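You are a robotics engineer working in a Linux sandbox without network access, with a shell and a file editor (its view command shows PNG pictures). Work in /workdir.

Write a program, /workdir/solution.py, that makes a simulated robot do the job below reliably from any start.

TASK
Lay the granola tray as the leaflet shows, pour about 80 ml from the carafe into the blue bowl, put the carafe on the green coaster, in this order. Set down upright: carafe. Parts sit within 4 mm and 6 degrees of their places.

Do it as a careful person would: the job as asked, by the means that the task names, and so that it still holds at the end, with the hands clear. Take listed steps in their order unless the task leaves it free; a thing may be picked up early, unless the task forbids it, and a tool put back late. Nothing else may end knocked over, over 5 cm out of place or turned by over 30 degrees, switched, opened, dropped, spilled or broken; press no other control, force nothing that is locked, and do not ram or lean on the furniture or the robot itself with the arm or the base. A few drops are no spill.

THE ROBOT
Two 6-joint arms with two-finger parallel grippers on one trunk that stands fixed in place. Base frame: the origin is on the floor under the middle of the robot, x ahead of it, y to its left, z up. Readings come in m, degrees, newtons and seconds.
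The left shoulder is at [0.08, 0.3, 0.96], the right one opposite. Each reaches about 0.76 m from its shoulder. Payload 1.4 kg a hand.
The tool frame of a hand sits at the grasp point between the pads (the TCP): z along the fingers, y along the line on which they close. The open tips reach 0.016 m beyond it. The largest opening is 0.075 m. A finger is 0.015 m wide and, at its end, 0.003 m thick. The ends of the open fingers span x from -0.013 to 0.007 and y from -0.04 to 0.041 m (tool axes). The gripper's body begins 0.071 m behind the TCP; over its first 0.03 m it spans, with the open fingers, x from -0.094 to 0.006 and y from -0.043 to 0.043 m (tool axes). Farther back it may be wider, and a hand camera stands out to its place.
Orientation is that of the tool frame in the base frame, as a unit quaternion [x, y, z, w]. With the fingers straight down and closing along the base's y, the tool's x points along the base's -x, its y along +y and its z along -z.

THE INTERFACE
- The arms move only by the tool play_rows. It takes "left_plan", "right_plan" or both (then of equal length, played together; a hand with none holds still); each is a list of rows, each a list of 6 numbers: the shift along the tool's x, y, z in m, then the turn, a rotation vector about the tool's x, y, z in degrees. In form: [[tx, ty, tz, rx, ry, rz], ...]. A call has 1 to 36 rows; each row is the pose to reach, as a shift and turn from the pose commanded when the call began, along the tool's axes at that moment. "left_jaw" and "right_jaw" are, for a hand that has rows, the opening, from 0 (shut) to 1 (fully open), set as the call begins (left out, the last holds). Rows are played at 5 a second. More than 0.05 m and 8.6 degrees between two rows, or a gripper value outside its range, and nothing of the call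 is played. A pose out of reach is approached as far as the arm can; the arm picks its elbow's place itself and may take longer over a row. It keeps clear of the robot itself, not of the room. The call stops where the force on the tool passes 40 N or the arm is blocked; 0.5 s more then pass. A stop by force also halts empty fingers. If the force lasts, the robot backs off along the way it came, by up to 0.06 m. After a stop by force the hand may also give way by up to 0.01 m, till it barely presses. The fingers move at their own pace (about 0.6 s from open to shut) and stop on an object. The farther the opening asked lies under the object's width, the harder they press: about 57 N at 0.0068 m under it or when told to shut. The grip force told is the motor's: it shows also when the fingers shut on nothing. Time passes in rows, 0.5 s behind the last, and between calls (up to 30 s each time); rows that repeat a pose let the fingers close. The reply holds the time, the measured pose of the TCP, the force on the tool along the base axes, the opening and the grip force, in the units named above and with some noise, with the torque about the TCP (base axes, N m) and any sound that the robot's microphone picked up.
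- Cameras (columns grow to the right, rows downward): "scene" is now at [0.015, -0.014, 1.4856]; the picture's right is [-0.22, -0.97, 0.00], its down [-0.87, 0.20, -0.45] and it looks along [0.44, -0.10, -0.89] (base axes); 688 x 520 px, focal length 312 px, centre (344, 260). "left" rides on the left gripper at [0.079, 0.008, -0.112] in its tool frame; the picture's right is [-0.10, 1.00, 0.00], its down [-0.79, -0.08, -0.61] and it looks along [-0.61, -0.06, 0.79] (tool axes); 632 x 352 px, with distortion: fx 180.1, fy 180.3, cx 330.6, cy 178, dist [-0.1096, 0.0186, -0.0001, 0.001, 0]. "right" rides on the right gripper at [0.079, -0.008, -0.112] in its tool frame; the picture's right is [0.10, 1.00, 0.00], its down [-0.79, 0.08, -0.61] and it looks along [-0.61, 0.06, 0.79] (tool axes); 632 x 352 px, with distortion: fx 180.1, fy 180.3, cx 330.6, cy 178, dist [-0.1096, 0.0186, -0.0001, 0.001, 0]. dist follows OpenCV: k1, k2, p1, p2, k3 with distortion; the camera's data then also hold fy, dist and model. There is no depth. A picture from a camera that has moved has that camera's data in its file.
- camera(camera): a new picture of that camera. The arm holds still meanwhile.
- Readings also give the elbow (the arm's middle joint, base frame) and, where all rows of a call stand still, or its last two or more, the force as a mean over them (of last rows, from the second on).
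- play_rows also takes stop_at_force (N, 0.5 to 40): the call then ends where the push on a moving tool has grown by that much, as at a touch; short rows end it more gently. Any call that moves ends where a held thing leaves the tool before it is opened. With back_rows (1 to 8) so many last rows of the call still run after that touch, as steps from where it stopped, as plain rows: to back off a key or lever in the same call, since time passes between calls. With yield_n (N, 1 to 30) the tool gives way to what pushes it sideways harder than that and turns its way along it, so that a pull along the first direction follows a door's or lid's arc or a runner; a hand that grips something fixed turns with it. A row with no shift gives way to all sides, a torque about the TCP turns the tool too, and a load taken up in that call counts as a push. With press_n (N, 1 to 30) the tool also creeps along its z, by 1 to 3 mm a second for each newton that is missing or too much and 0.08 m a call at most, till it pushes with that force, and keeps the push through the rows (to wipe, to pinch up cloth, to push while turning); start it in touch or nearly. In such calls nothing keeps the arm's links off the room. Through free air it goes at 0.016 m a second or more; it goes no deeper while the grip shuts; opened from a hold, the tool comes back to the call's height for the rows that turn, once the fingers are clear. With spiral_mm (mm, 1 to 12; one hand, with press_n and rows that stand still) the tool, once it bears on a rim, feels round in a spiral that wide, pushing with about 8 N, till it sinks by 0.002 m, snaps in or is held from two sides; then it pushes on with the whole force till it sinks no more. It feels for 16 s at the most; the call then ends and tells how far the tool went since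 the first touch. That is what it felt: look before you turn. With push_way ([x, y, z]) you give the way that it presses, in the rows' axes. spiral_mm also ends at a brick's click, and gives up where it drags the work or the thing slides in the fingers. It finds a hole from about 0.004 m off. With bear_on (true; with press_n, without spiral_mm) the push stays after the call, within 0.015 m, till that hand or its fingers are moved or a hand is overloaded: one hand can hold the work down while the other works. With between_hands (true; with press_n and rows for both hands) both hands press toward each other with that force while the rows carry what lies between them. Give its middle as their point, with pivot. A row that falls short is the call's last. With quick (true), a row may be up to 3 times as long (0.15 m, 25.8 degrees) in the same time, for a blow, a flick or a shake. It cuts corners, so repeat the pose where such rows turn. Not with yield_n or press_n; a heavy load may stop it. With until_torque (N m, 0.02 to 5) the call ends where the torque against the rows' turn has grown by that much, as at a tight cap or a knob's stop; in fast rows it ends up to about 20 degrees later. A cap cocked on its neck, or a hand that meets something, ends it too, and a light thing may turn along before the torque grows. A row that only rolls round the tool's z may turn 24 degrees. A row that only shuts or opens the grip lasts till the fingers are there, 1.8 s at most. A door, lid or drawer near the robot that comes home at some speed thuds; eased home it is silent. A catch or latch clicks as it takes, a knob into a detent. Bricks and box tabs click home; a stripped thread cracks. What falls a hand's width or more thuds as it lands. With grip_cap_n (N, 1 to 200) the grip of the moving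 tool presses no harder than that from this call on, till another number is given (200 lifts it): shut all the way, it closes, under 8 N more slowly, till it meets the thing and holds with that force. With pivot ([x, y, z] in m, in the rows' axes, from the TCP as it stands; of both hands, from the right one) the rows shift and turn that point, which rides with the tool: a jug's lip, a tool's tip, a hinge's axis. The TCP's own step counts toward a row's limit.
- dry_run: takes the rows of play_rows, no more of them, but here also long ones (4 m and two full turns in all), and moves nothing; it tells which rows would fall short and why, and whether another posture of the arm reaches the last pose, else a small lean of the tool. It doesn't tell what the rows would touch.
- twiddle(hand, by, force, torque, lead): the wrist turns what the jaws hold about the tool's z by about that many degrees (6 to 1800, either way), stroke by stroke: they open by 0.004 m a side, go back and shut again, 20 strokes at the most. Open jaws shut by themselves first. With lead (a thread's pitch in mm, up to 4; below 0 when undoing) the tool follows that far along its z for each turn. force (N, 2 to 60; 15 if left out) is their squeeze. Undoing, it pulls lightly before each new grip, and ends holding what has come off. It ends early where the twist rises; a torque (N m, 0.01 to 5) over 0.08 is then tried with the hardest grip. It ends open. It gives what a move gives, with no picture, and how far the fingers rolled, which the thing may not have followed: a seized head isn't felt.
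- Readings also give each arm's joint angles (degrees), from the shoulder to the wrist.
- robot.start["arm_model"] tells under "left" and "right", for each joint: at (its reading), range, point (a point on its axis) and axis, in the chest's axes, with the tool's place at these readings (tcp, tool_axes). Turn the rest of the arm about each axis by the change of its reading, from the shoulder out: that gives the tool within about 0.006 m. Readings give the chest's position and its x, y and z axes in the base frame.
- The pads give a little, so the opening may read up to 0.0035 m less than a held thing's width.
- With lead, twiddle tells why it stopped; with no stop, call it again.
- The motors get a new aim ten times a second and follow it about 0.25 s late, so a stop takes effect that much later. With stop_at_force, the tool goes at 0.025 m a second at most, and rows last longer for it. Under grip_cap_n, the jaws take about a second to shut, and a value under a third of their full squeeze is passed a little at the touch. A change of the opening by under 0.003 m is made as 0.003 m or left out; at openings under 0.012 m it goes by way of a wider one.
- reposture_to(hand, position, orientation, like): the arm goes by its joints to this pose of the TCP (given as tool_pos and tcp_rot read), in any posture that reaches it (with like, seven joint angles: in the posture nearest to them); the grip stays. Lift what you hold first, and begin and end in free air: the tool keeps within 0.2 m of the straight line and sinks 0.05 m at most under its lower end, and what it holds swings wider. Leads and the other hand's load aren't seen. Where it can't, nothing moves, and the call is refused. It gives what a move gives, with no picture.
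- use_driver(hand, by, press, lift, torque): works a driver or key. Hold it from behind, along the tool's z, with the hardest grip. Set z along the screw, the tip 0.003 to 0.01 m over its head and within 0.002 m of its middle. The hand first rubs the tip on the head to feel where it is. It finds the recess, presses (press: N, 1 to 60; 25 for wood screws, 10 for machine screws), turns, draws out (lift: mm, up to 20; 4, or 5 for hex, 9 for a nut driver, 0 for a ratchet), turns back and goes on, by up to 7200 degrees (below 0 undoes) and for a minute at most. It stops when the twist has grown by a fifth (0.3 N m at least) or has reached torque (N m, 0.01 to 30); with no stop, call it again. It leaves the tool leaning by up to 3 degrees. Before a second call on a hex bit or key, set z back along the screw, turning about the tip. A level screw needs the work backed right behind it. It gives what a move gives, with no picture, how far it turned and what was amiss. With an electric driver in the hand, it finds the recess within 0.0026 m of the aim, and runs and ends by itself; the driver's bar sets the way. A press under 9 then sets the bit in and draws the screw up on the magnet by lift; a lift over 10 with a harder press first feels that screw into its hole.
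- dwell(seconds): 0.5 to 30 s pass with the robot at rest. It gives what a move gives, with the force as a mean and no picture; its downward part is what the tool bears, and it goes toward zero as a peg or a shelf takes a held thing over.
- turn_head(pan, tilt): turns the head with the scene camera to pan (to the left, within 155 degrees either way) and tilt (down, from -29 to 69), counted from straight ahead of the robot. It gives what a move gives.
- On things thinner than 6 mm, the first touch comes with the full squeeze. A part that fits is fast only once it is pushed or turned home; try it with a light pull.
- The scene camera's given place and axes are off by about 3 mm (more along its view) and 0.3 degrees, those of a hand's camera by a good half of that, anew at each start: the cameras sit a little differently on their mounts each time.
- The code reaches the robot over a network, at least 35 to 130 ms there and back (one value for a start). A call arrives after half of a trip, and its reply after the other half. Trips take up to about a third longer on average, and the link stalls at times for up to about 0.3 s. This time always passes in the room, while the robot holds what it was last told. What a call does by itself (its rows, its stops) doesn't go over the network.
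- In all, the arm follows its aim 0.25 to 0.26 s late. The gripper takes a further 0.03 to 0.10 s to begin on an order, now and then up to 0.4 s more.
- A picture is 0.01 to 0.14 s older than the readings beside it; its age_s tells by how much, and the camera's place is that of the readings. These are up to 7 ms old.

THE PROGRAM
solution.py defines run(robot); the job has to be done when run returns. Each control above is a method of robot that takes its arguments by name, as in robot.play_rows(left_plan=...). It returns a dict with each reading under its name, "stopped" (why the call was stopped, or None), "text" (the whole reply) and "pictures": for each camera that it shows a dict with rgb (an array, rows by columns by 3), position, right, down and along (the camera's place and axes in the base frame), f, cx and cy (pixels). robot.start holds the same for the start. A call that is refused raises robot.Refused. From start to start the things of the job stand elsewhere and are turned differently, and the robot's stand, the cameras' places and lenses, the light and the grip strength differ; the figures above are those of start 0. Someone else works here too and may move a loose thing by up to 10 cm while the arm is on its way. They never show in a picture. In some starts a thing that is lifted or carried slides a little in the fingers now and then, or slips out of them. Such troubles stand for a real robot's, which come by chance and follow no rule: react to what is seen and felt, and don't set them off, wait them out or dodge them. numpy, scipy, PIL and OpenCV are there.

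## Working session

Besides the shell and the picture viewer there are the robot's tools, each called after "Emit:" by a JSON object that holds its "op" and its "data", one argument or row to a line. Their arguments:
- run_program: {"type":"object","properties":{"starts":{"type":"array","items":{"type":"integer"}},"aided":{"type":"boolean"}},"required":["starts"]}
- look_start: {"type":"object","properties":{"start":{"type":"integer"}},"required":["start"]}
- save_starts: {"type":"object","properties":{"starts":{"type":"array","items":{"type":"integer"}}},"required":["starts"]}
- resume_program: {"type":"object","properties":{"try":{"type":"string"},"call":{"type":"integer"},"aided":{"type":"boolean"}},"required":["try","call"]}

Start 0 reads:
time_s: 0.0
left_tool_pos: [0.3968, 0.301, 0.8829]
left_tcp_rot: [0.008, 1.0, 0.002, 0.002]
left_ft_force: [-0.2, 0.7, 0.2]
left_torque: [0.01, 0.01, -0.01]
left_opening: 0.0749
left_grip_force: 0.0
left_joint angles: [0.0, 26.7, 0.0, 93.7, 59.4, 90.2, -0.8]
left_elbow: [0.1991, 0.3001, 1.196]
right_tool_pos: [0.3011, -0.5586, 0.884]
right_tcp_rot: [0.007, 1.0, -0.007, 0.003]
right_ft_force: [-0.2, -0.4, 0.5]
right_torque: [0.0, 0.0, 0.0]
right_opening: 0.0749
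right_grip_force: 0.0
right_joint angles: [-42.1, 26.9, 0.0, 93.1, 59.2, 90.4, -41.4]
right_elbow: [0.164, -0.394, 1.1948]
chest position: [0.0002, 0.0, 0.9599]
chest axes: [[1.0, 0.0, 0.0], [0.0, 1.0, 0.0], [0.0, 0.0, 1.0]]
head pan, tilt: [-13.0, 63.4]
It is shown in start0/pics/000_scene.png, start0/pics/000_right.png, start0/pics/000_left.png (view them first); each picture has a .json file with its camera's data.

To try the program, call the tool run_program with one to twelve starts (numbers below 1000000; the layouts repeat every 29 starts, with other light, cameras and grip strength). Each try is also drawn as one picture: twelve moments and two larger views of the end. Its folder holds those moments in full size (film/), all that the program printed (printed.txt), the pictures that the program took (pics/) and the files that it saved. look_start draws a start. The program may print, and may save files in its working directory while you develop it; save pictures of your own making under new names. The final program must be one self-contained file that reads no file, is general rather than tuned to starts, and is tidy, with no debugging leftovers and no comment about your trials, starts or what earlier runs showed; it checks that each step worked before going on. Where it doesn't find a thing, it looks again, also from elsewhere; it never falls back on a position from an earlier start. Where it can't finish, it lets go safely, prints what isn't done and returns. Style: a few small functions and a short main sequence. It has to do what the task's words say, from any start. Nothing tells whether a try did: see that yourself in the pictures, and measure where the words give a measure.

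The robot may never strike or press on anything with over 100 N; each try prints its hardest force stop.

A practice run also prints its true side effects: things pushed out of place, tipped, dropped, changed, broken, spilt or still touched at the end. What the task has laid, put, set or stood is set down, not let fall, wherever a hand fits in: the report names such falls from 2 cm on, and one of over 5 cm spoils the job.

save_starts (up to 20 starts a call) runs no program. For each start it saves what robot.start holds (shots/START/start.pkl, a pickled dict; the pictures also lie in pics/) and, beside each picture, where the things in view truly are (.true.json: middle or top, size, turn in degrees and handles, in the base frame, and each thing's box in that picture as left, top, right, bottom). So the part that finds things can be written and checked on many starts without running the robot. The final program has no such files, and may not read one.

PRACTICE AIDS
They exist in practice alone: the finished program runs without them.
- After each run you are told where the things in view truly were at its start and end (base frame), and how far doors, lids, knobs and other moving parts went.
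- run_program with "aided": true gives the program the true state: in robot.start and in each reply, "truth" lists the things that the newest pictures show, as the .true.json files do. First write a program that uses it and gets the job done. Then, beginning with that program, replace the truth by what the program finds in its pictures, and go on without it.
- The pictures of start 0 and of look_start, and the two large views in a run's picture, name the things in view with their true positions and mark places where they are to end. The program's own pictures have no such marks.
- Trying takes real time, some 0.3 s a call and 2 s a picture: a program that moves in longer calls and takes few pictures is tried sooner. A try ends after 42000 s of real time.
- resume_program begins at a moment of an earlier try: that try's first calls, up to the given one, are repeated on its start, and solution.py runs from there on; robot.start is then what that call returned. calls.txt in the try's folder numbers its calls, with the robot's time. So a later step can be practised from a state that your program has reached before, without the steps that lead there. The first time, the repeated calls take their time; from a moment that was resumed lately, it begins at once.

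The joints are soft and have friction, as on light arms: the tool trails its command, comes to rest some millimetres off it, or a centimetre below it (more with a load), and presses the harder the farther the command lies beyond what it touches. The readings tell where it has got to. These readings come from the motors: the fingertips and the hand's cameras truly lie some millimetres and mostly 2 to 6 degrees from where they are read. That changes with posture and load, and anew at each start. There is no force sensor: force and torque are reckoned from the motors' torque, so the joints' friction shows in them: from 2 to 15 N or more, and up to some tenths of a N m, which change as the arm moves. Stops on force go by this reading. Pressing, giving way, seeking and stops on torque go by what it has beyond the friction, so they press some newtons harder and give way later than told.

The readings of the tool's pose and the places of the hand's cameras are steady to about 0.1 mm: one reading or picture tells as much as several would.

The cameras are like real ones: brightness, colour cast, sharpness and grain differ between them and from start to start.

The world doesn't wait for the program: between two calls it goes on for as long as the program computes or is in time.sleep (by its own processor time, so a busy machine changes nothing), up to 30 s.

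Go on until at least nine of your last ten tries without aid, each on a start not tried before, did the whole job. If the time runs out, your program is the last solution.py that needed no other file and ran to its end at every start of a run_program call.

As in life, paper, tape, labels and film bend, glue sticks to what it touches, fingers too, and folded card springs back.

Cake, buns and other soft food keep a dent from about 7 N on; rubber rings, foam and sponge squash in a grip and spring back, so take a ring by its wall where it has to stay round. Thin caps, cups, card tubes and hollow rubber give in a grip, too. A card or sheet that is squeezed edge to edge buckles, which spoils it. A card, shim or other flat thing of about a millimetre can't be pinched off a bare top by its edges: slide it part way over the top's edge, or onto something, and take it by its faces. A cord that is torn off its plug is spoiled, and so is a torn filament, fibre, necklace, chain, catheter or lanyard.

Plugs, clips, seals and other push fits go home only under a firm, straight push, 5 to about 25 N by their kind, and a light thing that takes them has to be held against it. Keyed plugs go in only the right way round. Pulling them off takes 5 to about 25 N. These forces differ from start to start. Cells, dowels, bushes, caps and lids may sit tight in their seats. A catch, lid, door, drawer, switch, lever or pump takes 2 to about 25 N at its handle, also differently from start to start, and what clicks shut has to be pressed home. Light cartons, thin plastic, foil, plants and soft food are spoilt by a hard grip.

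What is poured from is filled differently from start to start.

```bash
cd /workdir; ls -laR . | head -50; cat start0/pics/*.json; nproc; free -g; python3 -c "import cv2, scipy, numpy, PIL; print(cv2.__version__, scipy.__version__, numpy.__version__, PIL.__version__)"; python3 --version
```

```text
.:
total 16
drwxr-xr-x  4 agent agent 4096 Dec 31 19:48 .
drwxr-xr-x 22 root  root  4096 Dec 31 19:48 ..
drwxr-xr-x  2 agent agent 4096 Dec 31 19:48 pics
drwxr-xr-x  3 agent agent 4096 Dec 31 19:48 start0

./pics:
total 8
drwxr-xr-x 2 agent agent 4096 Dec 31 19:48 .
drwxr-xr-x 4 agent agent 4096 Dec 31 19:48 ..

./start0:
total 12
drwxr-xr-x 3 agent agent 4096 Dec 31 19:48 .
drwxr-xr-x 4 agent agent 4096 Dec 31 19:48 ..
drwxr-xr-x 2 agent agent 4096 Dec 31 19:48 pics

./start0/pics:
total 1272
drwxr-xr-x 2 agent agent   4096 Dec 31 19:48 .
drwxr-xr-x 3 agent agent   4096 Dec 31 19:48 ..
-rw-r--r-- 1 agent agent    277 Jan  1  1970 000_left.json
-rw-r--r-- 1 agent agent 337583 Jan  1  1970 000_left.png
-rw-r--r-- 1 agent agent    275 Jan  1  1970 000_right.json
-rw-r--r-- 1 agent agent 345858 Jan  1  1970 000_right.png
-rw-r--r-- 1 agent agent    198 Jan  1  1970 000_scene.json
-rw-r--r-- 1 agent agent 592031 Jan  1  1970 000_scene.png
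{"position": [0.3185, 0.3095, 0.9945], "right": [0.1129, 0.9936, 0.0033], "down": [0.7851, -0.0912, 0.6126], "along": [0.6088, -0.0665, -0.7904], "f": 180.1, "cx": 330.6, "cy": 178.0, "fy": 180.3, "dist": [-0.1096, 0.0186, -0.0001, 0.001, 0], "model": "radial", "age_s": 0.025}{"position": [0.2207, -0.5631, 0.9957], "right": [-0.0838, 0.9964, -0.0145], "down": [0.7853, 0.075, 0.6145], "along": [0.6134, 0.04, -0.7888], "f": 180.1, "cx": 330.6, "cy": 178.0, "fy": 180.3, "dist": [-0.1096, 0.0186, -0.0001, 0.001, 0], "model": "radial", "age_s": 0.029}{"position": [0.015, -0.014, 1.4856], "right": [-0.2246, -0.9745, 0.0], "down": [-0.8717, 0.2009, -0.4471], "along": [0.4356, -0.1004, -0.8945], "f": 312.3, "cx": 344.0, "cy": 260.0, "age_s": 0.044}2
               total        used        free      shared  buff/cache   available
Mem:               3           0           3           0           0           3
Swap:              0           0           0
4.12.0 1.16.1 2.3.5 12.3.0
Python 3.13.15
```

View /workdir/start0/pics/000_scene.png

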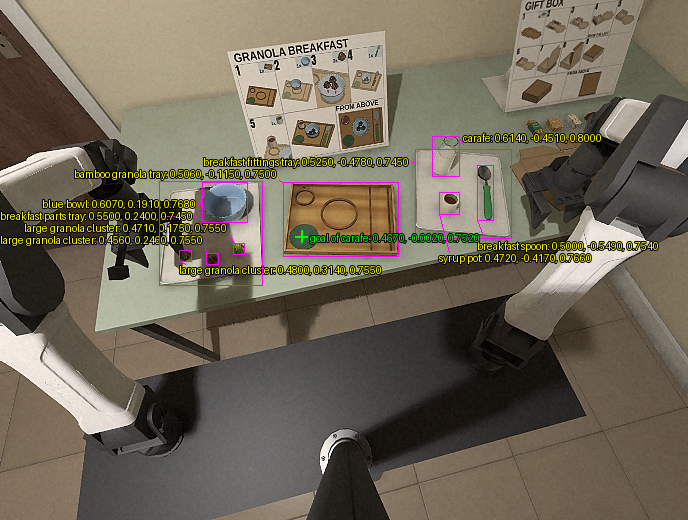

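View /workdir/start0/pics/000_right.png

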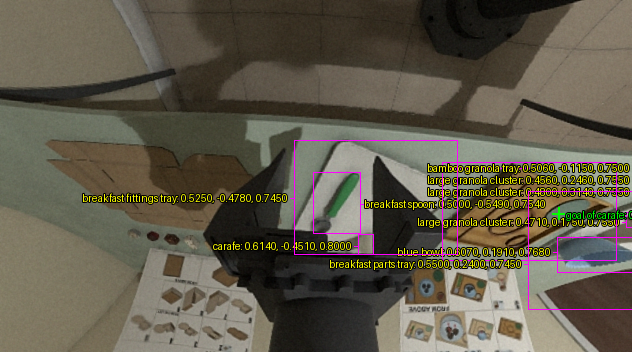

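View /workdir/start0/pics/000_left.png

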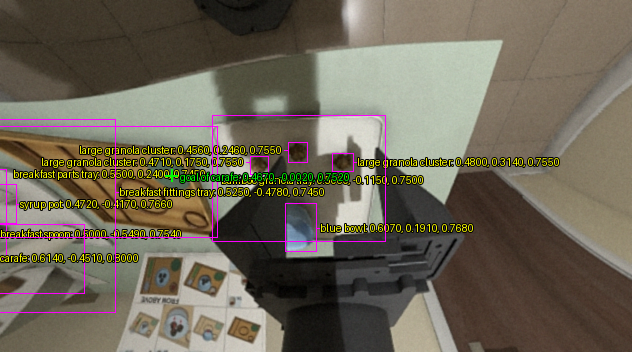

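Emit:
{"op": "save_starts", "data": {
  "starts": [0,1,2,3,4,5,6,7,8,9,10,11,12,13,14,15,16,17,18,19]
}}

```text
shots/0: start.pkl, pics/000_scene.true.json, pics/000_right.true.json, pics/000_left.true.json
shots/1: start.pkl, pics/000_scene.true.json, pics/000_right.true.json, pics/000_left.true.json
shots/2: start.pkl, pics/000_scene.true.json, pics/000_right.true.json, pics/000_left.true.json
shots/3: start.pkl, pics/000_scene.true.json, pics/000_right.true.json, pics/000_left.true.json
shots/4: start.pkl, pics/000_scene.true.json, pics/000_right.true.json, pics/000_left.true.json
shots/5: start.pkl, pics/000_scene.true.json, pics/000_right.true.json, pics/000_left.true.json
shots/6: start.pkl, pics/000_scene.true.json, pics/000_right.true.json, pics/000_left.true.json
shots/7: start.pkl, pics/000_scene.true.json, pics/000_right.true.json, pics/000_left.true.json
shots/8: start.pkl, pics/000_scene.true.json, pics/000_right.true.json, pics/000_left.true.json
shots/9: start.pkl, pics/000_scene.true.json, pics/000_right.true.json, pics/000_left.true.json
shots/10: start.pkl, pics/000_scene.true.json, pics/000_right.true.json, pics/000_left.true.json
shots/11: start.pkl, pics/000_scene.true.json, pics/000_right.true.json, pics/000_left.true.json
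shots/12: start.pkl, pics/000_scene.true.json, pics/000_right.true.json, pics/000_left.true.json
shots/13: start.pkl, pics/000_scene.true.json, pics/000_right.true.json, pics/000_left.true.json
shots/14: start.pkl, pics/000_scene.true.json, pics/000_right.true.json, pics/000_left.true.json
shots/15: start.pkl, pics/000_scene.true.json, pics/000_right.true.json, pics/000_left.true.json
shots/16: start.pkl, pics/000_scene.true.json, pics/000_right.true.json, pics/000_left.true.json
shots/17: start.pkl, pics/000_scene.true.json, pics/000_right.true.json, pics/000_left.true.json
shots/18: start.pkl, pics/000_scene.true.json, pics/000_right.true.json, pics/000_left.true.json
shots/19: start.pkl, pics/000_scene.true.json, pics/000_right.true.json, pics/000_left.true.json
```

```bash
cd /workdir; ls -R shots/0; cat shots/0/pics/000_scene.true.json; echo; python3 -c "
import pickle, numpy as np
s=pickle.load(open('shots/0/start.pkl','rb'))
for k,v in s.items():
    if k=='pictures':
        for c,p in v.items():
            print(c,{a:(b.shape if hasattr(b,'shape') else b) for a,b in p.items()})
    else: print(k,':',v)
"
```

```text
shots/0:
pics
start.pkl

shots/0/pics:
000_left.json
000_left.png
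000_left.true.json
000_right.json
000_right.png
000_right.true.json
000_scene.json
000_scene.png
000_scene.true.json
{"time_s": 0.0, "things": [{"name": "blue bowl", "centre": [0.607, 0.191, 0.768], "size": [0.12, 0.118, 0.048], "yaw": -94.0, "tilt": 0, "foot_top_z": [0.744, 0.792], "box": [202, 182, 247, 222]}, {"name": "breakfast spoon", "centre": [0.5, -0.549, 0.754], "size": [0.198, 0.041, 0.022], "yaw": -19.0, "tilt": 0, "foot_top_z": [0.743, 0.766], "box": [477, 165, 493, 220]}, {"name": "syrup pot", "centre": [0.472, -0.417, 0.766], "size": [0.045, 0.045, 0.044], "yaw": -109.0, "tilt": 0, "foot_top_z": [0.744, 0.788], "box": [439, 192, 459, 214]}, {"name": "large granola cluster", "centre": [0.48, 0.314, 0.755], "size": [0.029, 0.03, 0.023], "yaw": -94.0, "tilt": 0, "foot_top_z": [0.744, 0.767], "box": [179, 250, 191, 261]}, {"name": "large granola cluster", "centre": [0.456, 0.246, 0.755], "size": [0.029, 0.03, 0.023], "yaw": -44.0, "tilt": 0, "foot_top_z": [0.744, 0.767], "box": [206, 253, 218, 264]}, {"name": "large granola cluster", "centre": [0.471, 0.175, 0.755], "size": [0.029, 0.03, 0.023], "yaw": 6.0, "tilt": 0, "foot_top_z": [0.744, 0.767], "box": [233, 243, 244, 254]}, {"name": "bamboo granola tray", "centre": [0.506, -0.115, 0.75], "size": [0.3, 0.23, 0.02], "yaw": -104.0, "tilt": 0, "foot_top_z": [0.74, 0.76], "box": [283, 182, 398, 256]}, {"name": "carafe", "centre": [0.614, -0.451, 0.8], "size": [0.052, 0.052, 0.112], "yaw": -109.0, "tilt": 0, "foot_top_z": [0.744, 0.856], "box": [432, 136, 459, 176]}, {"name": "green coaster", "top": [0.467, -0.002, 0.752], "size": [0.072, 0.072], "yaw": 76.0}, {"name": "breakfast parts tray", "centre": [0.55, 0.24, 0.745], "size": [0.26, 0.3, 0.011], "yaw": -94.0, "tilt": 0, "foot_top_z": [0.74, 0.751], "box": [159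, 181, 262, 285]}, {"name": "breakfast fittings tray", "centre": [0.525, -0.478, 0.745], "size": [0.26, 0.3, 0.011], "yaw": -109.0, "tilt": 0, "foot_top_z": [0.74, 0.751], "box": [415, 149, 511, 238]}]}
stopped : None
text : time_s: 0.0
left_tool_pos: [0.3968, 0.301, 0.8829]
left_tcp_rot: [0.008, 1.0, 0.002, 0.002]
left_ft_force: [-0.2, 0.7, 0.2]
left_torque: [0.01, 0.01, -0.01]
left_opening: 0.0749
left_grip_force: 0.0
left_joint angles: [0.0, 26.7, 0.0, 93.7, 59.4, 90.2, -0.8]
left_elbow: [0.1991, 0.3001, 1.196]
right_tool_pos: [0.3011, -0.5586, 0.884]
right_tcp_rot: [0.007, 1.0, -0.007, 0.003]
right_ft_force: [-0.2, -0.4, 0.5]
right_torque: [0.0, 0.0, 0.0]
right_opening: 0.0749
right_grip_force: 0.0
right_joint angles: [-42.1, 26.9, 0.0, 93.1, 59.2, 90.4, -41.4]
right_elbow: [0.164, -0.394, 1.1948]
chest position: [0.0002, 0.0, 0.9599]
chest axes: [[1.0, 0.0, 0.0], [0.0, 1.0, 0.0], [0.0, 0.0, 1.0]]
head pan, tilt: [-13.0, 63.4]
time_s : 0.0
left_tool_pos : [0.3968, 0.301, 0.8829]
left_tcp_rot : [0.008, 1.0, 0.002, 0.002]
left_ft_force : [-0.2, 0.7, 0.2]
left_torque : [0.01, 0.01, -0.01]
left_opening : 0.0749
left_grip_force : 0.0
left_joint angles : [0.0, 26.7, 0.0, 93.7, 59.4, 90.2, -0.8]
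left_elbow : [0.1991, 0.3001, 1.196]
right_tool_pos : [0.3011, -0.5586, 0.884]
right_tcp_rot : [0.007, 1.0, -0.007, 0.003]
right_ft_force : [-0.2, -0.4, 0.5]
right_torque : [0.0, 0.0, 0.0]
right_opening : 0.0749
right_grip_force : 0.0
right_joint angles : [-42.1, 26.9, 0.0, 93.1, 59.2, 90.4, -41.4]
right_elbow : [0.164, -0.394, 1.1948]
chest position : [0.0002, 0.0, 0.9599]
chest axes : [[1.0, 0.0, 0.0], [0.0, 1.0, 0.0], [0.0, 0.0, 1.0]]
head pan, tilt : [-13.0, 63.4]
scene {'position': (3,), 'right': (3,), 'down': (3,), 'along': (3,), 'f': 312.3, 'cx': 344.0, 'cy': 260.0, 'age_s': 0.044, 'rgb': (520, 688, 3)}
right {'position': (3,), 'right': (3,), 'down': (3,), 'along': (3,), 'f': 180.1, 'cx': 330.6, 'cy': 178.0, 'fy': 180.3, 'dist': (5,), 'model': 'radial', 'age_s': 0.029, 'rgb': (352, 632, 3)}
left {'position': (3,), 'right': (3,), 'down': (3,), 'along': (3,), 'f': 180.1, 'cx': 330.6, 'cy': 178.0, 'fy': 180.3, 'dist': (5,), 'model': 'radial', 'age_s': 0.025, 'rgb': (352, 632, 3)}
arm_model : {'left': {'at': [0.02, 26.74, 0.0, 93.71, 59.39, 90.16, -0.84], 'range': [[-148.0, 173.0], [-88.0, 118.0], [0.0, 0.0], [2.0, 175.0], [-88.0, 88.0], [2.0, 178.0], [-118.0, 118.0]], 'point': [[0.06, 0.3, -0.0409], [0.08, 0.3, 0.0], [0.08, 0.3, 0.0], [0.1988, 0.2999, 0.2358], [0.4404, 0.2999, 0.1633], [0.4801, 0.2999, 0.0894], [0.4407, 0.3, 0.054]], 'axis': [[0.0, 0.0, -1.0], [0.0003, 1.0, 0.0], [0.0, 0.0, 0.0], [0.0003, 1.0, 0.0], [0.0003, 1.0, 0.0], [1.0, -0.0003, 0.0027], [-0.0027, -0.0028, 1.0]], 'slides': [False, False, False, False, False, False, False], 'tcp': [0.397, 0.301, -0.0771], 'tool_axes': [[-0.9999, 0.0149, -0.0026], [0.0149, 0.9999, 0.0028], [0.0027, 0.0028, -1.0]]}, 'right': {'at': [-42.15, 26.94, 0.0, 93.08, 59.16, 90.38, -41.37], 'range': [[-148.0, 173.0], [-88.0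, 118.0], [0.0, 0.0], [2.0, 175.0], [-88.0, 88.0], [2.0, 178.0], [-118.0, 118.0]], 'point': [[0.06, -0.3, -0.0409], [0.0748, -0.3134, 0.0], [0.0748, -0.3134, 0.0], [0.1635, -0.3937, 0.2353], [0.3431, -0.5562, 0.1647], [0.3731, -0.5834, 0.0913], [0.3441, -0.5574, 0.0554]], 'axis': [[0.0, 0.0, 1.0], [0.671, 0.7414, 0.0], [0.0, 0.0, 0.0], [0.671, 0.7414, 0.0], [0.671, 0.7414, 0.0], [-0.7414, 0.6709, -0.0143], [0.0061, -0.0146, -0.9999]], 'slides': [False, False, False, False, False, False, False], 'tcp': [0.3009, -0.5587, -0.0758], 'tool_axes': [[-0.9999, 0.0135, -0.0063], [0.0136, 0.9998, -0.0145], [0.0061, -0.0146, -0.9999]]}}
```

View /workdir/shots/0/pics/000_scene.png

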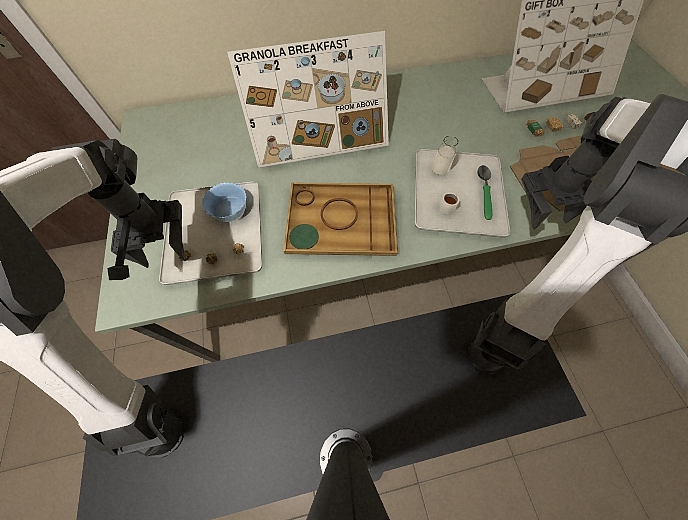

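```bash
cd /workdir; mkdir -p dev; cat > dev/mont.py <<'E'
import sys, cv2, numpy as np
def mont(files, cols, scale=1.0, crop=None):
    ims=[]
    for f in files:
        im=cv2.imread(f) if isinstance(f,str) else f
        if crop: im=im[crop[1]:crop[3],crop[0]:crop[2]]
        im=cv2.resize(im,None,fx=scale,fy=scale,interpolation=cv2.INTER_CUBIC if scale>1 else cv2.INTER_AREA)
        ims.append(im)
    h=max(i.shape[0] for i in ims); w=max(i.shape[1] for i in ims)
    rows=(len(ims)+cols-1)//cols
    out=np.zeros((rows*h,cols*w,3),np.uint8)
    for k,i in enumerate(ims):
        out[(k//cols)*h:(k//cols)*h+i.shape[0],(k%cols)*w:(k%cols)*w+i.shape[1]]=i
    return out
E
python3 -c "
import sys; sys.path.insert(0,'dev')
from mont import *
cv2.imwrite('dev/a.png',mont(['shots/0/pics/000_scene.png'],1,6,(215,20,405,175)))
cv2.imwrite('dev/b.png',mont(['shots/%d/pics/000_scene.png'%i for i in range(1,10)],3,0.9,(0,0,688,400)))
"
```

```text
(no output)
```

View /workdir/dev/a.png

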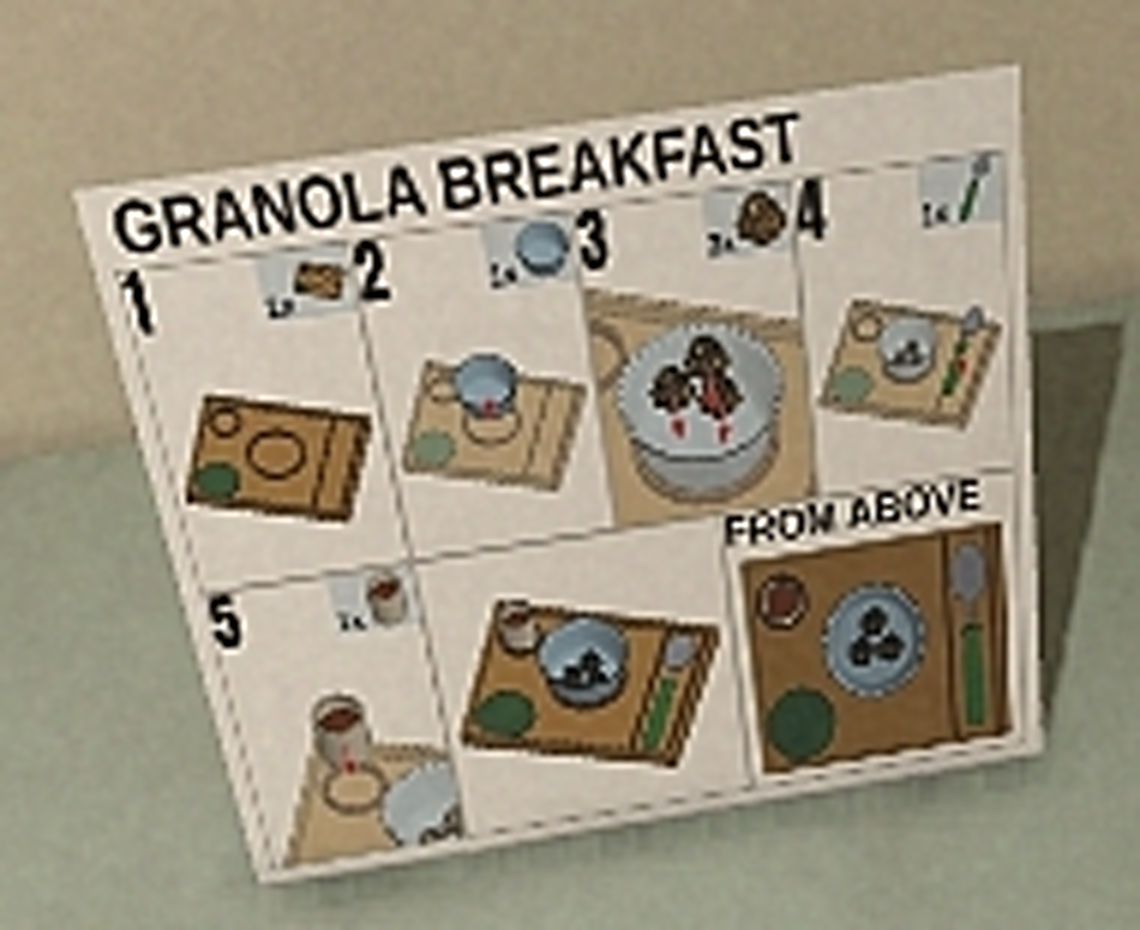

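View /workdir/dev/b.png

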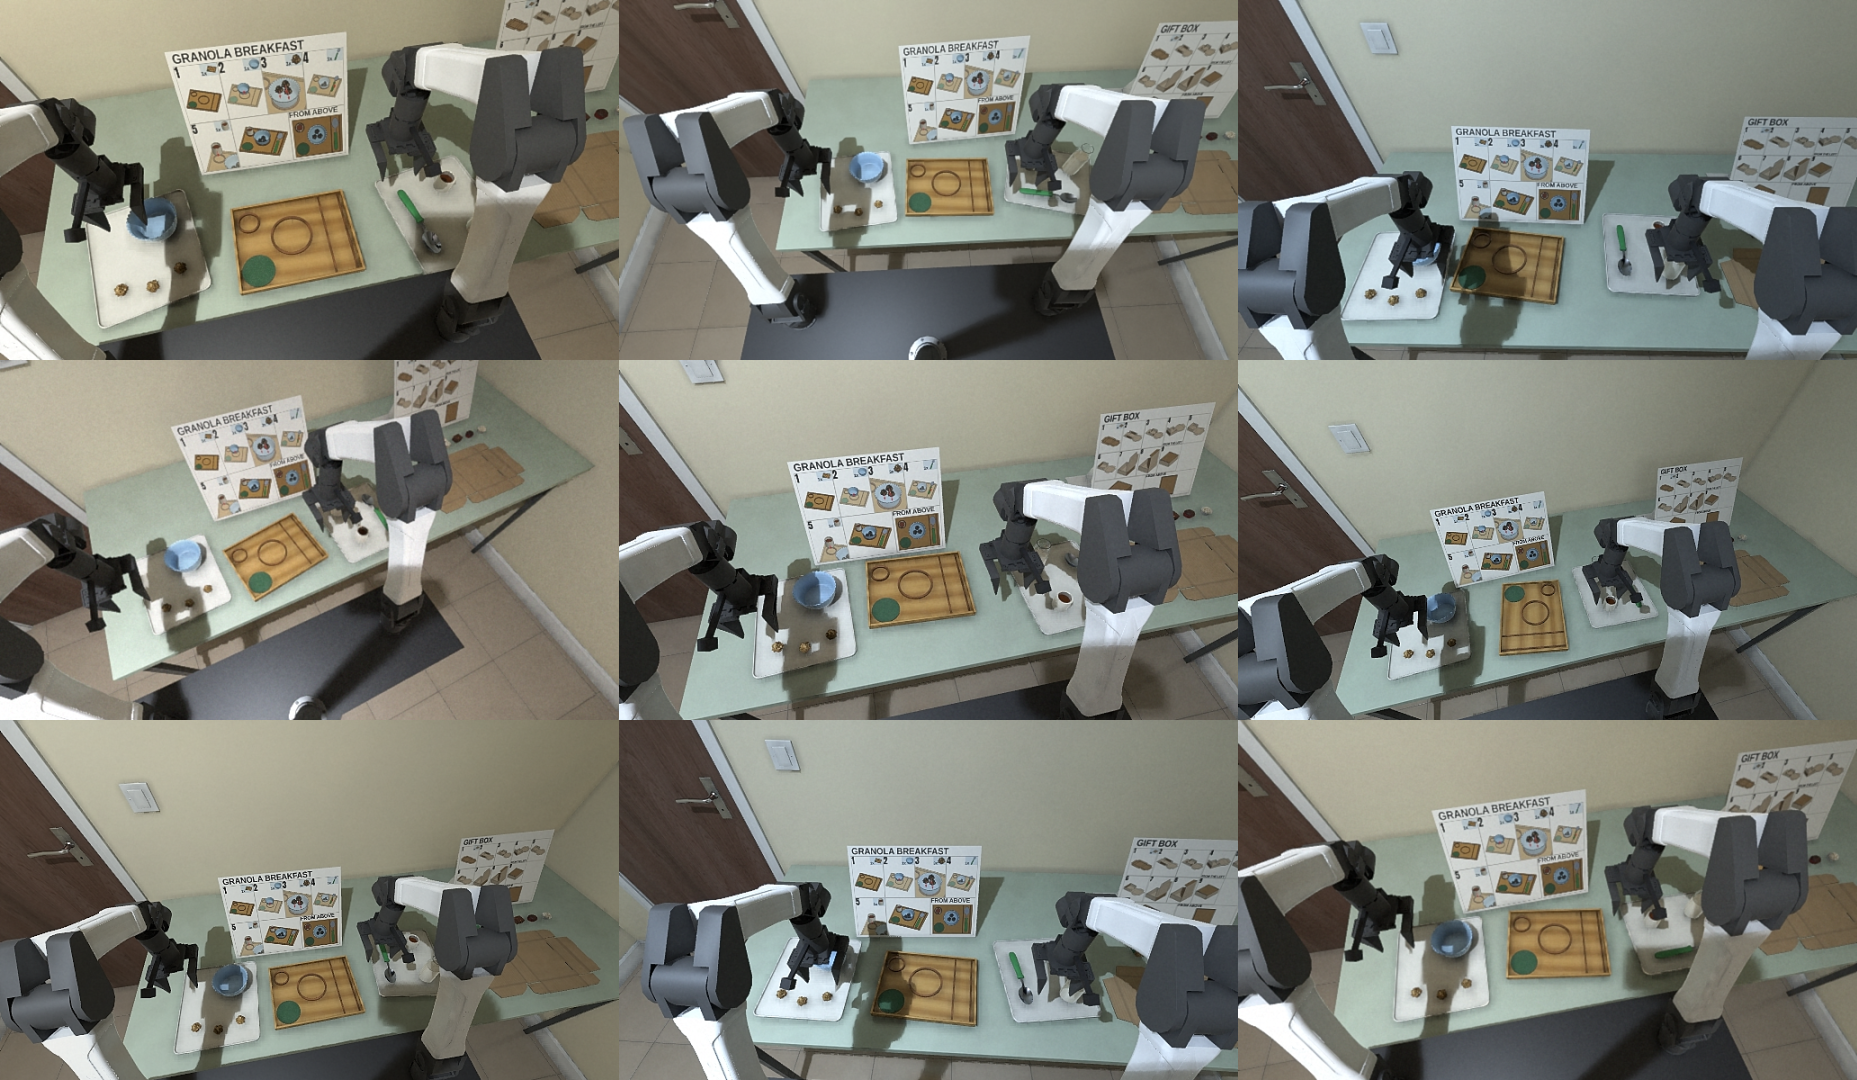

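Emit:
{"op": "save_starts", "data": {
  "starts": [20,21,22,23,24,25,26,27,28,29,30,31,32,33,34,35,36,37,38,39]
}}

```text
shots/20: start.pkl, pics/000_scene.true.json, pics/000_right.true.json, pics/000_left.true.json
shots/21: start.pkl, pics/000_scene.true.json, pics/000_right.true.json, pics/000_left.true.json
shots/22: start.pkl, pics/000_scene.true.json, pics/000_right.true.json, pics/000_left.true.json
shots/23: start.pkl, pics/000_scene.true.json, pics/000_right.true.json, pics/000_left.true.json
shots/24: start.pkl, pics/000_scene.true.json, pics/000_right.true.json, pics/000_left.true.json
shots/25: start.pkl, pics/000_scene.true.json, pics/000_right.true.json, pics/000_left.true.json
shots/26: start.pkl, pics/000_scene.true.json, pics/000_right.true.json, pics/000_left.true.json
shots/27: start.pkl, pics/000_scene.true.json, pics/000_right.true.json, pics/000_left.true.json
shots/28: start.pkl, pics/000_scene.true.json, pics/000_right.true.json, pics/000_left.true.json
shots/29: start.pkl, pics/000_scene.true.json, pics/000_right.true.json, pics/000_left.true.json
shots/30: start.pkl, pics/000_scene.true.json, pics/000_right.true.json, pics/000_left.true.json
shots/31: start.pkl, pics/000_scene.true.json, pics/000_right.true.json, pics/000_left.true.json
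shots/32: start.pkl, pics/000_scene.true.json, pics/000_right.true.json, pics/000_left.true.json
shots/33: start.pkl, pics/000_scene.true.json, pics/000_right.true.json, pics/000_left.true.json
shots/34: start.pkl, pics/000_scene.true.json, pics/000_right.true.json, pics/000_left.true.json
shots/35: start.pkl, pics/000_scene.true.json, pics/000_right.true.json, pics/000_left.true.json
shots/36: start.pkl, pics/000_scene.true.json, pics/000_right.true.json, pics/000_left.true.json
shots/37: start.pkl, pics/000_scene.true.json, pics/000_right.true.json, pics/000_left.true.json
shots/38: start.pkl, pics/000_scene.true.json, pics/000_right.true.json, pics/000_left.true.json
shots/39: start.pkl, pics/000_scene.true.json, pics/000_right.true.json, pics/000_left.true.json
```

```bash
cd /workdir; cat > dev/tab.py <<'E'
import json,pickle,numpy as np
for i in range(40):
    T={}
    for c in ['scene','left','right']:
        for t in json.load(open(f'shots/{i}/pics/000_{c}.true.json'))['things']:
            key=(t['name'],tuple(t.get('centre',t.get('top'))))
            T[key]=t
    s=pickle.load(open(f'shots/{i}/start.pkl','rb'))
    p=s['pictures']['scene']
    def g(n): return [t for k,t in T.items() if k[0]==n]
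    def f(n):
        return ' '.join('(%.2f,%.2f,%d)'%(*t.get('centre',t.get('top'))[:2],t['yaw']) for t in g(n))
    print(i,'f',p['f'],p['rgb'].shape[:2],'z',g('bamboo granola tray')[0]['foot_top_z'][0],'T',f('bamboo granola tray'),'B',f('blue bowl'),'Sp',f('breakfast spoon'),'P',f('syrup pot'),'C',f('carafe'),'G',f('large granola cluster'), set(k[0] for k in T)-{'bamboo granola tray','blue bowl','breakfast spoon','syrup pot','carafe','large granola cluster','green coaster','breakfast parts tray','breakfast fittings tray'})
E
python3 dev/tab.py
```

```text
0 f 312.3 (520, 688) z 0.74 T (0.51,-0.12,-104) B (0.61,0.19,-94) Sp (0.50,-0.55,-19) P (0.47,-0.42,-109) C (0.61,-0.45,-109) G (0.48,0.31,-94) (0.46,0.25,-44) (0.47,0.17,6) set()
1 f 351.8 (520, 688) z 0.74 T (0.35,-0.05,-91) B (0.46,0.29,-79) Sp (0.33,-0.37,-171) P (0.42,-0.47,99) C (0.28,-0.51,99) G (0.30,0.38,-79) (0.30,0.30,-29) (0.33,0.24,21) {'breakfast leaflet'}
2 f 264.5 (520, 688) z 0.74 T (0.48,-0.10,-92) B (0.55,0.19,-84) Sp (0.43,-0.45,-105) P (0.56,-0.41,165) C (0.54,-0.55,165) G (0.41,0.29,-84) (0.40,0.22,-34) (0.42,0.15,16) {'breakfast leaflet'}
3 f 328.2 (520, 688) z 0.74 T (0.52,0.12,-97) B (0.55,0.39,-88) Sp (0.57,-0.23,177) P (0.64,-0.34,87) C (0.49,-0.35,87) G (0.41,0.50,-88) (0.39,0.43,-38) (0.41,0.36,12) {'breakfast leaflet'}
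4 f 264.3 (520, 688) z 0.74 T (0.46,-0.11,-81) B (0.57,0.17,-87) Sp (0.46,-0.53,1) P (0.39,-0.42,-89) C (0.53,-0.40,-89) G (0.42,0.28,-87) (0.41,0.21,-37) (0.43,0.14,13) {'breakfast leaflet'}
5 f 336.2 (520, 688) z 0.74 T (0.54,-0.09,-93) B (0.56,0.20,-86) Sp (0.47,-0.59,3) P (0.40,-0.48,-87) C (0.54,-0.46,-87) G (0.42,0.31,-86) (0.40,0.24,-36) (0.43,0.17,14) set()
6 f 258.1 (520, 688) z 0.74 T (0.48,-0.06,171) B (0.56,0.26,-87) Sp (0.51,-0.47,-2) P (0.45,-0.35,-92) C (0.59,-0.34,-92) G (0.42,0.37,-87) (0.41,0.30,-37) (0.43,0.23,13) set()
7 f 259.4 (520, 688) z 0.74 T (0.39,-0.09,-89) B (0.46,0.19,-90) Sp (0.46,-0.39,172) P (0.51,-0.51,82) C (0.37,-0.50,82) G (0.32,0.30,-90) (0.30,0.23,-40) (0.32,0.17,10) {'breakfast leaflet'}
8 f 311.0 (520, 688) z 0.74 T (0.47,0.03,-93) B (0.55,0.35,-91) Sp (0.52,-0.26,-172) P (0.61,-0.36,98) C (0.46,-0.39,98) G (0.42,0.47,-91) (0.40,0.40,-41) (0.42,0.33,9) {'breakfast leaflet'}
9 f 301.2 (520, 688) z 0.74 T (0.40,-0.12,-99) B (0.46,0.19,-90) Sp (0.30,-0.49,-90) P (0.42,-0.42,180) C (0.43,-0.57,180) G (0.32,0.30,-90) (0.30,0.23,-40) (0.32,0.17,10) {'breakfast leaflet'}
10 f 265.8 (520, 688) z 0.74 T (0.49,-0.02,-86) B (0.50,0.28,-90) Sp (0.39,-0.43,-81) P (0.49,-0.34,-171) C (0.53,-0.49,-171) G (0.37,0.39,-90) (0.35,0.32,-40) (0.37,0.25,10) {'breakfast leaflet'}
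11 f 261.0 (520, 688) z 0.74 T (0.53,-0.10,-87) B (0.55,0.21,-88) Sp (0.60,-0.37,177) P (0.66,-0.49,87) C (0.52,-0.49,87) G (0.41,0.32,-88) (0.39,0.25,-38) (0.42,0.18,12) set()
12 f 289.3 (520, 688) z 0.74 T (0.42,-0.07,-176) B (0.51,0.19,-94) Sp (0.34,-0.46,-104) P (0.47,-0.42,166) C (0.45,-0.57,166) G (0.38,0.31,-94) (0.36,0.24,-44) (0.38,0.17,6) {'breakfast leaflet'}
13 f 271.4 (520, 688) z 0.74 T (0.47,0.03,-157) B (0.56,0.35,-94) Sp (0.45,-0.22,-177) P (0.53,-0.33,93) C (0.38,-0.35,93) G (0.43,0.48,-94) (0.41,0.41,-44) (0.42,0.34,6) {'breakfast leaflet'}
14 f 321.2 (520, 688) z 0.74 T (0.44,0.07,9) B (0.51,0.40,-81) Sp (0.59,-0.34,84) P (0.47,-0.40,-6) C (0.47,-0.26,-6) G (0.36,0.49,-81) (0.35,0.42,-31) (0.38,0.35,19) {'granola bar', 'breakfast leaflet'}
15 f 281.7 (520, 688) z 0.74 T (0.46,-0.06,-78) B (0.50,0.25,-88) Sp (0.42,-0.49,-23) P (0.40,-0.36,-113) C (0.54,-0.41,-113) G (0.36,0.36,-88) (0.35,0.29,-38) (0.37,0.22,12) {'breakfast leaflet'}
16 f 266.0 (520, 688) z 0.74 T (0.47,0.04,13) B (0.55,0.29,-92) Sp (0.45,-0.40,-76) P (0.54,-0.30,-166) C (0.59,-0.44,-166) G (0.42,0.41,-92) (0.40,0.34,-42) (0.42,0.27,8) set()
17 f 328.1 (520, 688) z 0.74 T (0.54,-0.03,-85) B (0.55,0.25,-90) Sp (0.46,-0.43,-4) P (0.40,-0.31,-94) C (0.55,-0.30,-94) G (0.41,0.36,-90) (0.39,0.29,-40) (0.41,0.22,10) set()
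18 f 342.1 (520, 688) z 0.74 T (0.37,-0.02,90) B (0.45,0.30,-93) Sp (0.55,-0.35,90) P (0.43,-0.42,0) C (0.42,-0.28,0) G (0.32,0.42,-93) (0.29,0.35,-43) (0.31,0.28,7) {'breakfast leaflet'}
19 f 326.8 (520, 688) z 0.74 T (0.48,-0.03,17) B (0.56,0.31,-90) Sp (0.58,-0.35,132) P (0.54,-0.48,42) C (0.43,-0.38,42) G (0.42,0.42,-90) (0.40,0.35,-40) (0.42,0.28,10) set()
20 f 338.5 (520, 688) z 0.74 T (0.42,-0.13,-81) B (0.51,0.14,-90) Sp (0.44,-0.52,0) P (0.37,-0.41,-90) C (0.52,-0.39,-90) G (0.38,0.25,-90) (0.36,0.18,-40) (0.38,0.11,10) {'breakfast leaflet'}
21 f 272.4 (520, 688) z 0.74 T (0.49,-0.01,-88) B (0.55,0.28,-89) Sp (0.45,-0.42,-105) P (0.58,-0.38,165) C (0.56,-0.53,165) G (0.41,0.39,-89) (0.39,0.32,-39) (0.41,0.25,11) {'granola bar'}
22 f 278.3 (520, 688) z 0.74 T (0.38,0.08,-15) B (0.45,0.35,-93) Sp (0.46,-0.40,30) P (0.34,-0.33,-61) C (0.46,-0.24,-61) G (0.32,0.47,-93) (0.29,0.40,-43) (0.31,0.33,7) {'granola bar', 'breakfast leaflet'}
23 f 311.1 (520, 688) z 0.74 T (0.42,0.04,156) B (0.50,0.35,-90) Sp (0.40,-0.29,-157) P (0.51,-0.37,113) C (0.38,-0.43,113) G (0.36,0.46,-90) (0.34,0.39,-40) (0.36,0.32,10) {'granola bar', 'breakfast leaflet'}
24 f 313.8 (520, 688) z 0.74 T (0.46,0.04,-84) B (0.55,0.31,-98) Sp (0.48,-0.42,5) P (0.40,-0.31,-85) C (0.54,-0.28,-85) G (0.43,0.44,-98) (0.40,0.38,-48) (0.41,0.30,2) set()
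25 f 258.4 (520, 688) z 0.74 T (0.44,-0.14,-105) B (0.51,0.16,-88) Sp (0.45,-0.60,-28) P (0.45,-0.47,-118) C (0.58,-0.52,-118) G (0.37,0.27,-88) (0.35,0.20,-38) (0.38,0.13,12) {'breakfast leaflet'}
26 f 258.9 (520, 688) z 0.74 T (0.43,0.03,-73) B (0.51,0.34,-81) Sp (0.50,-0.36,81) P (0.37,-0.41,-9) C (0.38,-0.27,-9) G (0.36,0.44,-81) (0.35,0.37,-31) (0.38,0.30,19) {'breakfast leaflet'}
27 f 278.7 (520, 688) z 0.74 T (0.41,0.06,-85) B (0.51,0.37,-80) Sp (0.48,-0.27,100) P (0.38,-0.36,10) C (0.34,-0.22,10) G (0.35,0.46,-80) (0.35,0.39,-30) (0.38,0.33,20) {'granola bar'}
28 f 295.6 (520, 688) z 0.74 T (0.52,-0.10,-70) B (0.60,0.21,-85) Sp (0.45,-0.48,-86) P (0.56,-0.40,-176) C (0.58,-0.54,-176) G (0.46,0.31,-85) (0.45,0.24,-35) (0.47,0.17,15) set()
29 f 323.8 (520, 688) z 0.74 T (0.51,-0.12,-104) B (0.61,0.19,-94) Sp (0.50,-0.55,-19) P (0.47,-0.42,-109) C (0.61,-0.45,-109) G (0.48,0.31,-94) (0.46,0.25,-44) (0.47,0.17,6) set()
30 f 349.0 (520, 688) z 0.74 T (0.35,-0.05,-91) B (0.46,0.29,-79) Sp (0.33,-0.37,-171) P (0.42,-0.47,99) C (0.28,-0.51,99) G (0.30,0.38,-79) (0.30,0.30,-29) (0.33,0.24,21) {'breakfast leaflet'}
31 f 298.2 (520, 688) z 0.74 T (0.48,-0.10,-92) B (0.55,0.19,-84) Sp (0.43,-0.45,-105) P (0.56,-0.41,165) C (0.54,-0.55,165) G (0.41,0.29,-84) (0.40,0.22,-34) (0.42,0.15,16) {'breakfast leaflet'}
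32 f 291.5 (520, 688) z 0.74 T (0.52,0.12,-97) B (0.55,0.39,-88) Sp (0.57,-0.23,177) P (0.64,-0.34,87) C (0.49,-0.35,87) G (0.41,0.50,-88) (0.39,0.43,-38) (0.41,0.36,12) {'breakfast leaflet'}
33 f 269.5 (520, 688) z 0.74 T (0.46,-0.11,-81) B (0.57,0.17,-87) Sp (0.46,-0.53,1) P (0.39,-0.42,-89) C (0.53,-0.40,-89) G (0.42,0.28,-87) (0.41,0.21,-37) (0.43,0.14,13) {'breakfast leaflet'}
34 f 338.1 (520, 688) z 0.74 T (0.54,-0.09,-93) B (0.56,0.20,-86) Sp (0.47,-0.59,3) P (0.40,-0.48,-87) C (0.54,-0.46,-87) G (0.42,0.31,-86) (0.40,0.24,-36) (0.43,0.17,14) set()
35 f 265.4 (520, 688) z 0.74 T (0.48,-0.06,171) B (0.56,0.26,-87) Sp (0.51,-0.47,-2) P (0.45,-0.35,-92) C (0.59,-0.34,-92) G (0.42,0.37,-87) (0.41,0.30,-37) (0.43,0.23,13) set()
36 f 265.6 (520, 688) z 0.74 T (0.39,-0.09,-89) B (0.46,0.19,-90) Sp (0.46,-0.39,172) P (0.51,-0.51,82) C (0.37,-0.50,82) G (0.32,0.30,-90) (0.30,0.23,-40) (0.32,0.17,10) {'breakfast leaflet'}
37 f 343.4 (520, 688) z 0.74 T (0.47,0.03,-93) B (0.55,0.35,-91) Sp (0.52,-0.26,-172) P (0.61,-0.36,98) C (0.46,-0.39,98) G (0.42,0.47,-91) (0.40,0.40,-41) (0.42,0.33,9) {'breakfast leaflet'}
38 f 271.4 (520, 688) z 0.74 T (0.40,-0.12,-99) B (0.46,0.19,-90) Sp (0.30,-0.49,-90) P (0.42,-0.42,180) C (0.43,-0.57,180) G (0.32,0.30,-90) (0.30,0.23,-40) (0.32,0.17,10) {'breakfast leaflet'}
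39 f 257.8 (520, 688) z 0.74 T (0.49,-0.02,-86) B (0.50,0.28,-90) Sp (0.39,-0.43,-81) P (0.49,-0.34,-171) C (0.53,-0.49,-171) G (0.37,0.39,-90) (0.35,0.32,-40) (0.37,0.25,10) {'breakfast leaflet'}
```

Emit:
{"op": "look_start", "data": {
  "start": 6
}}

```text
time_s: 0.0
left_tool_pos: [0.3968, 0.2984, 0.8822]
left_tcp_rot: [0.009, 1.0, -0.004, 0.0]
left_ft_force: [-0.7, -0.5, 0.6]
left_torque: [-0.01, -0.04, -0.02]
left_opening: 0.0751
left_grip_force: 0.1
left_joint angles: [0.1, 26.9, 0.0, 93.8, 59.4, 89.5, -0.8]
left_elbow: [0.1991, 0.3, 1.1961]
right_tool_pos: [0.397, -0.2999, 0.8826]
right_tcp_rot: [-0.011, 1.0, -0.006, 0.002]
right_ft_force: [0.3, 0.0, -0.3]
right_torque: [-0.04, 0.04, -0.01]
right_opening: 0.0751
right_grip_force: 0.0
right_joint angles: [0.5, 26.8, 0.0, 93.7, 59.3, 90.7, -0.7]
right_elbow: [0.1991, -0.2991, 1.1961]
chest position: [0.0002, -0.0, 0.96]
chest axes: [[1.0, 0.0, 0.0], [0.0, 1.0, 0.0], [0.0, 0.0, 1.0]]
head pan, tilt: [-13.9, 53.7]
pictures: runs/003_start6/pics/000_scene.png, runs/003_start6/pics/000_right.png, runs/003_start6/pics/000_left.png
```

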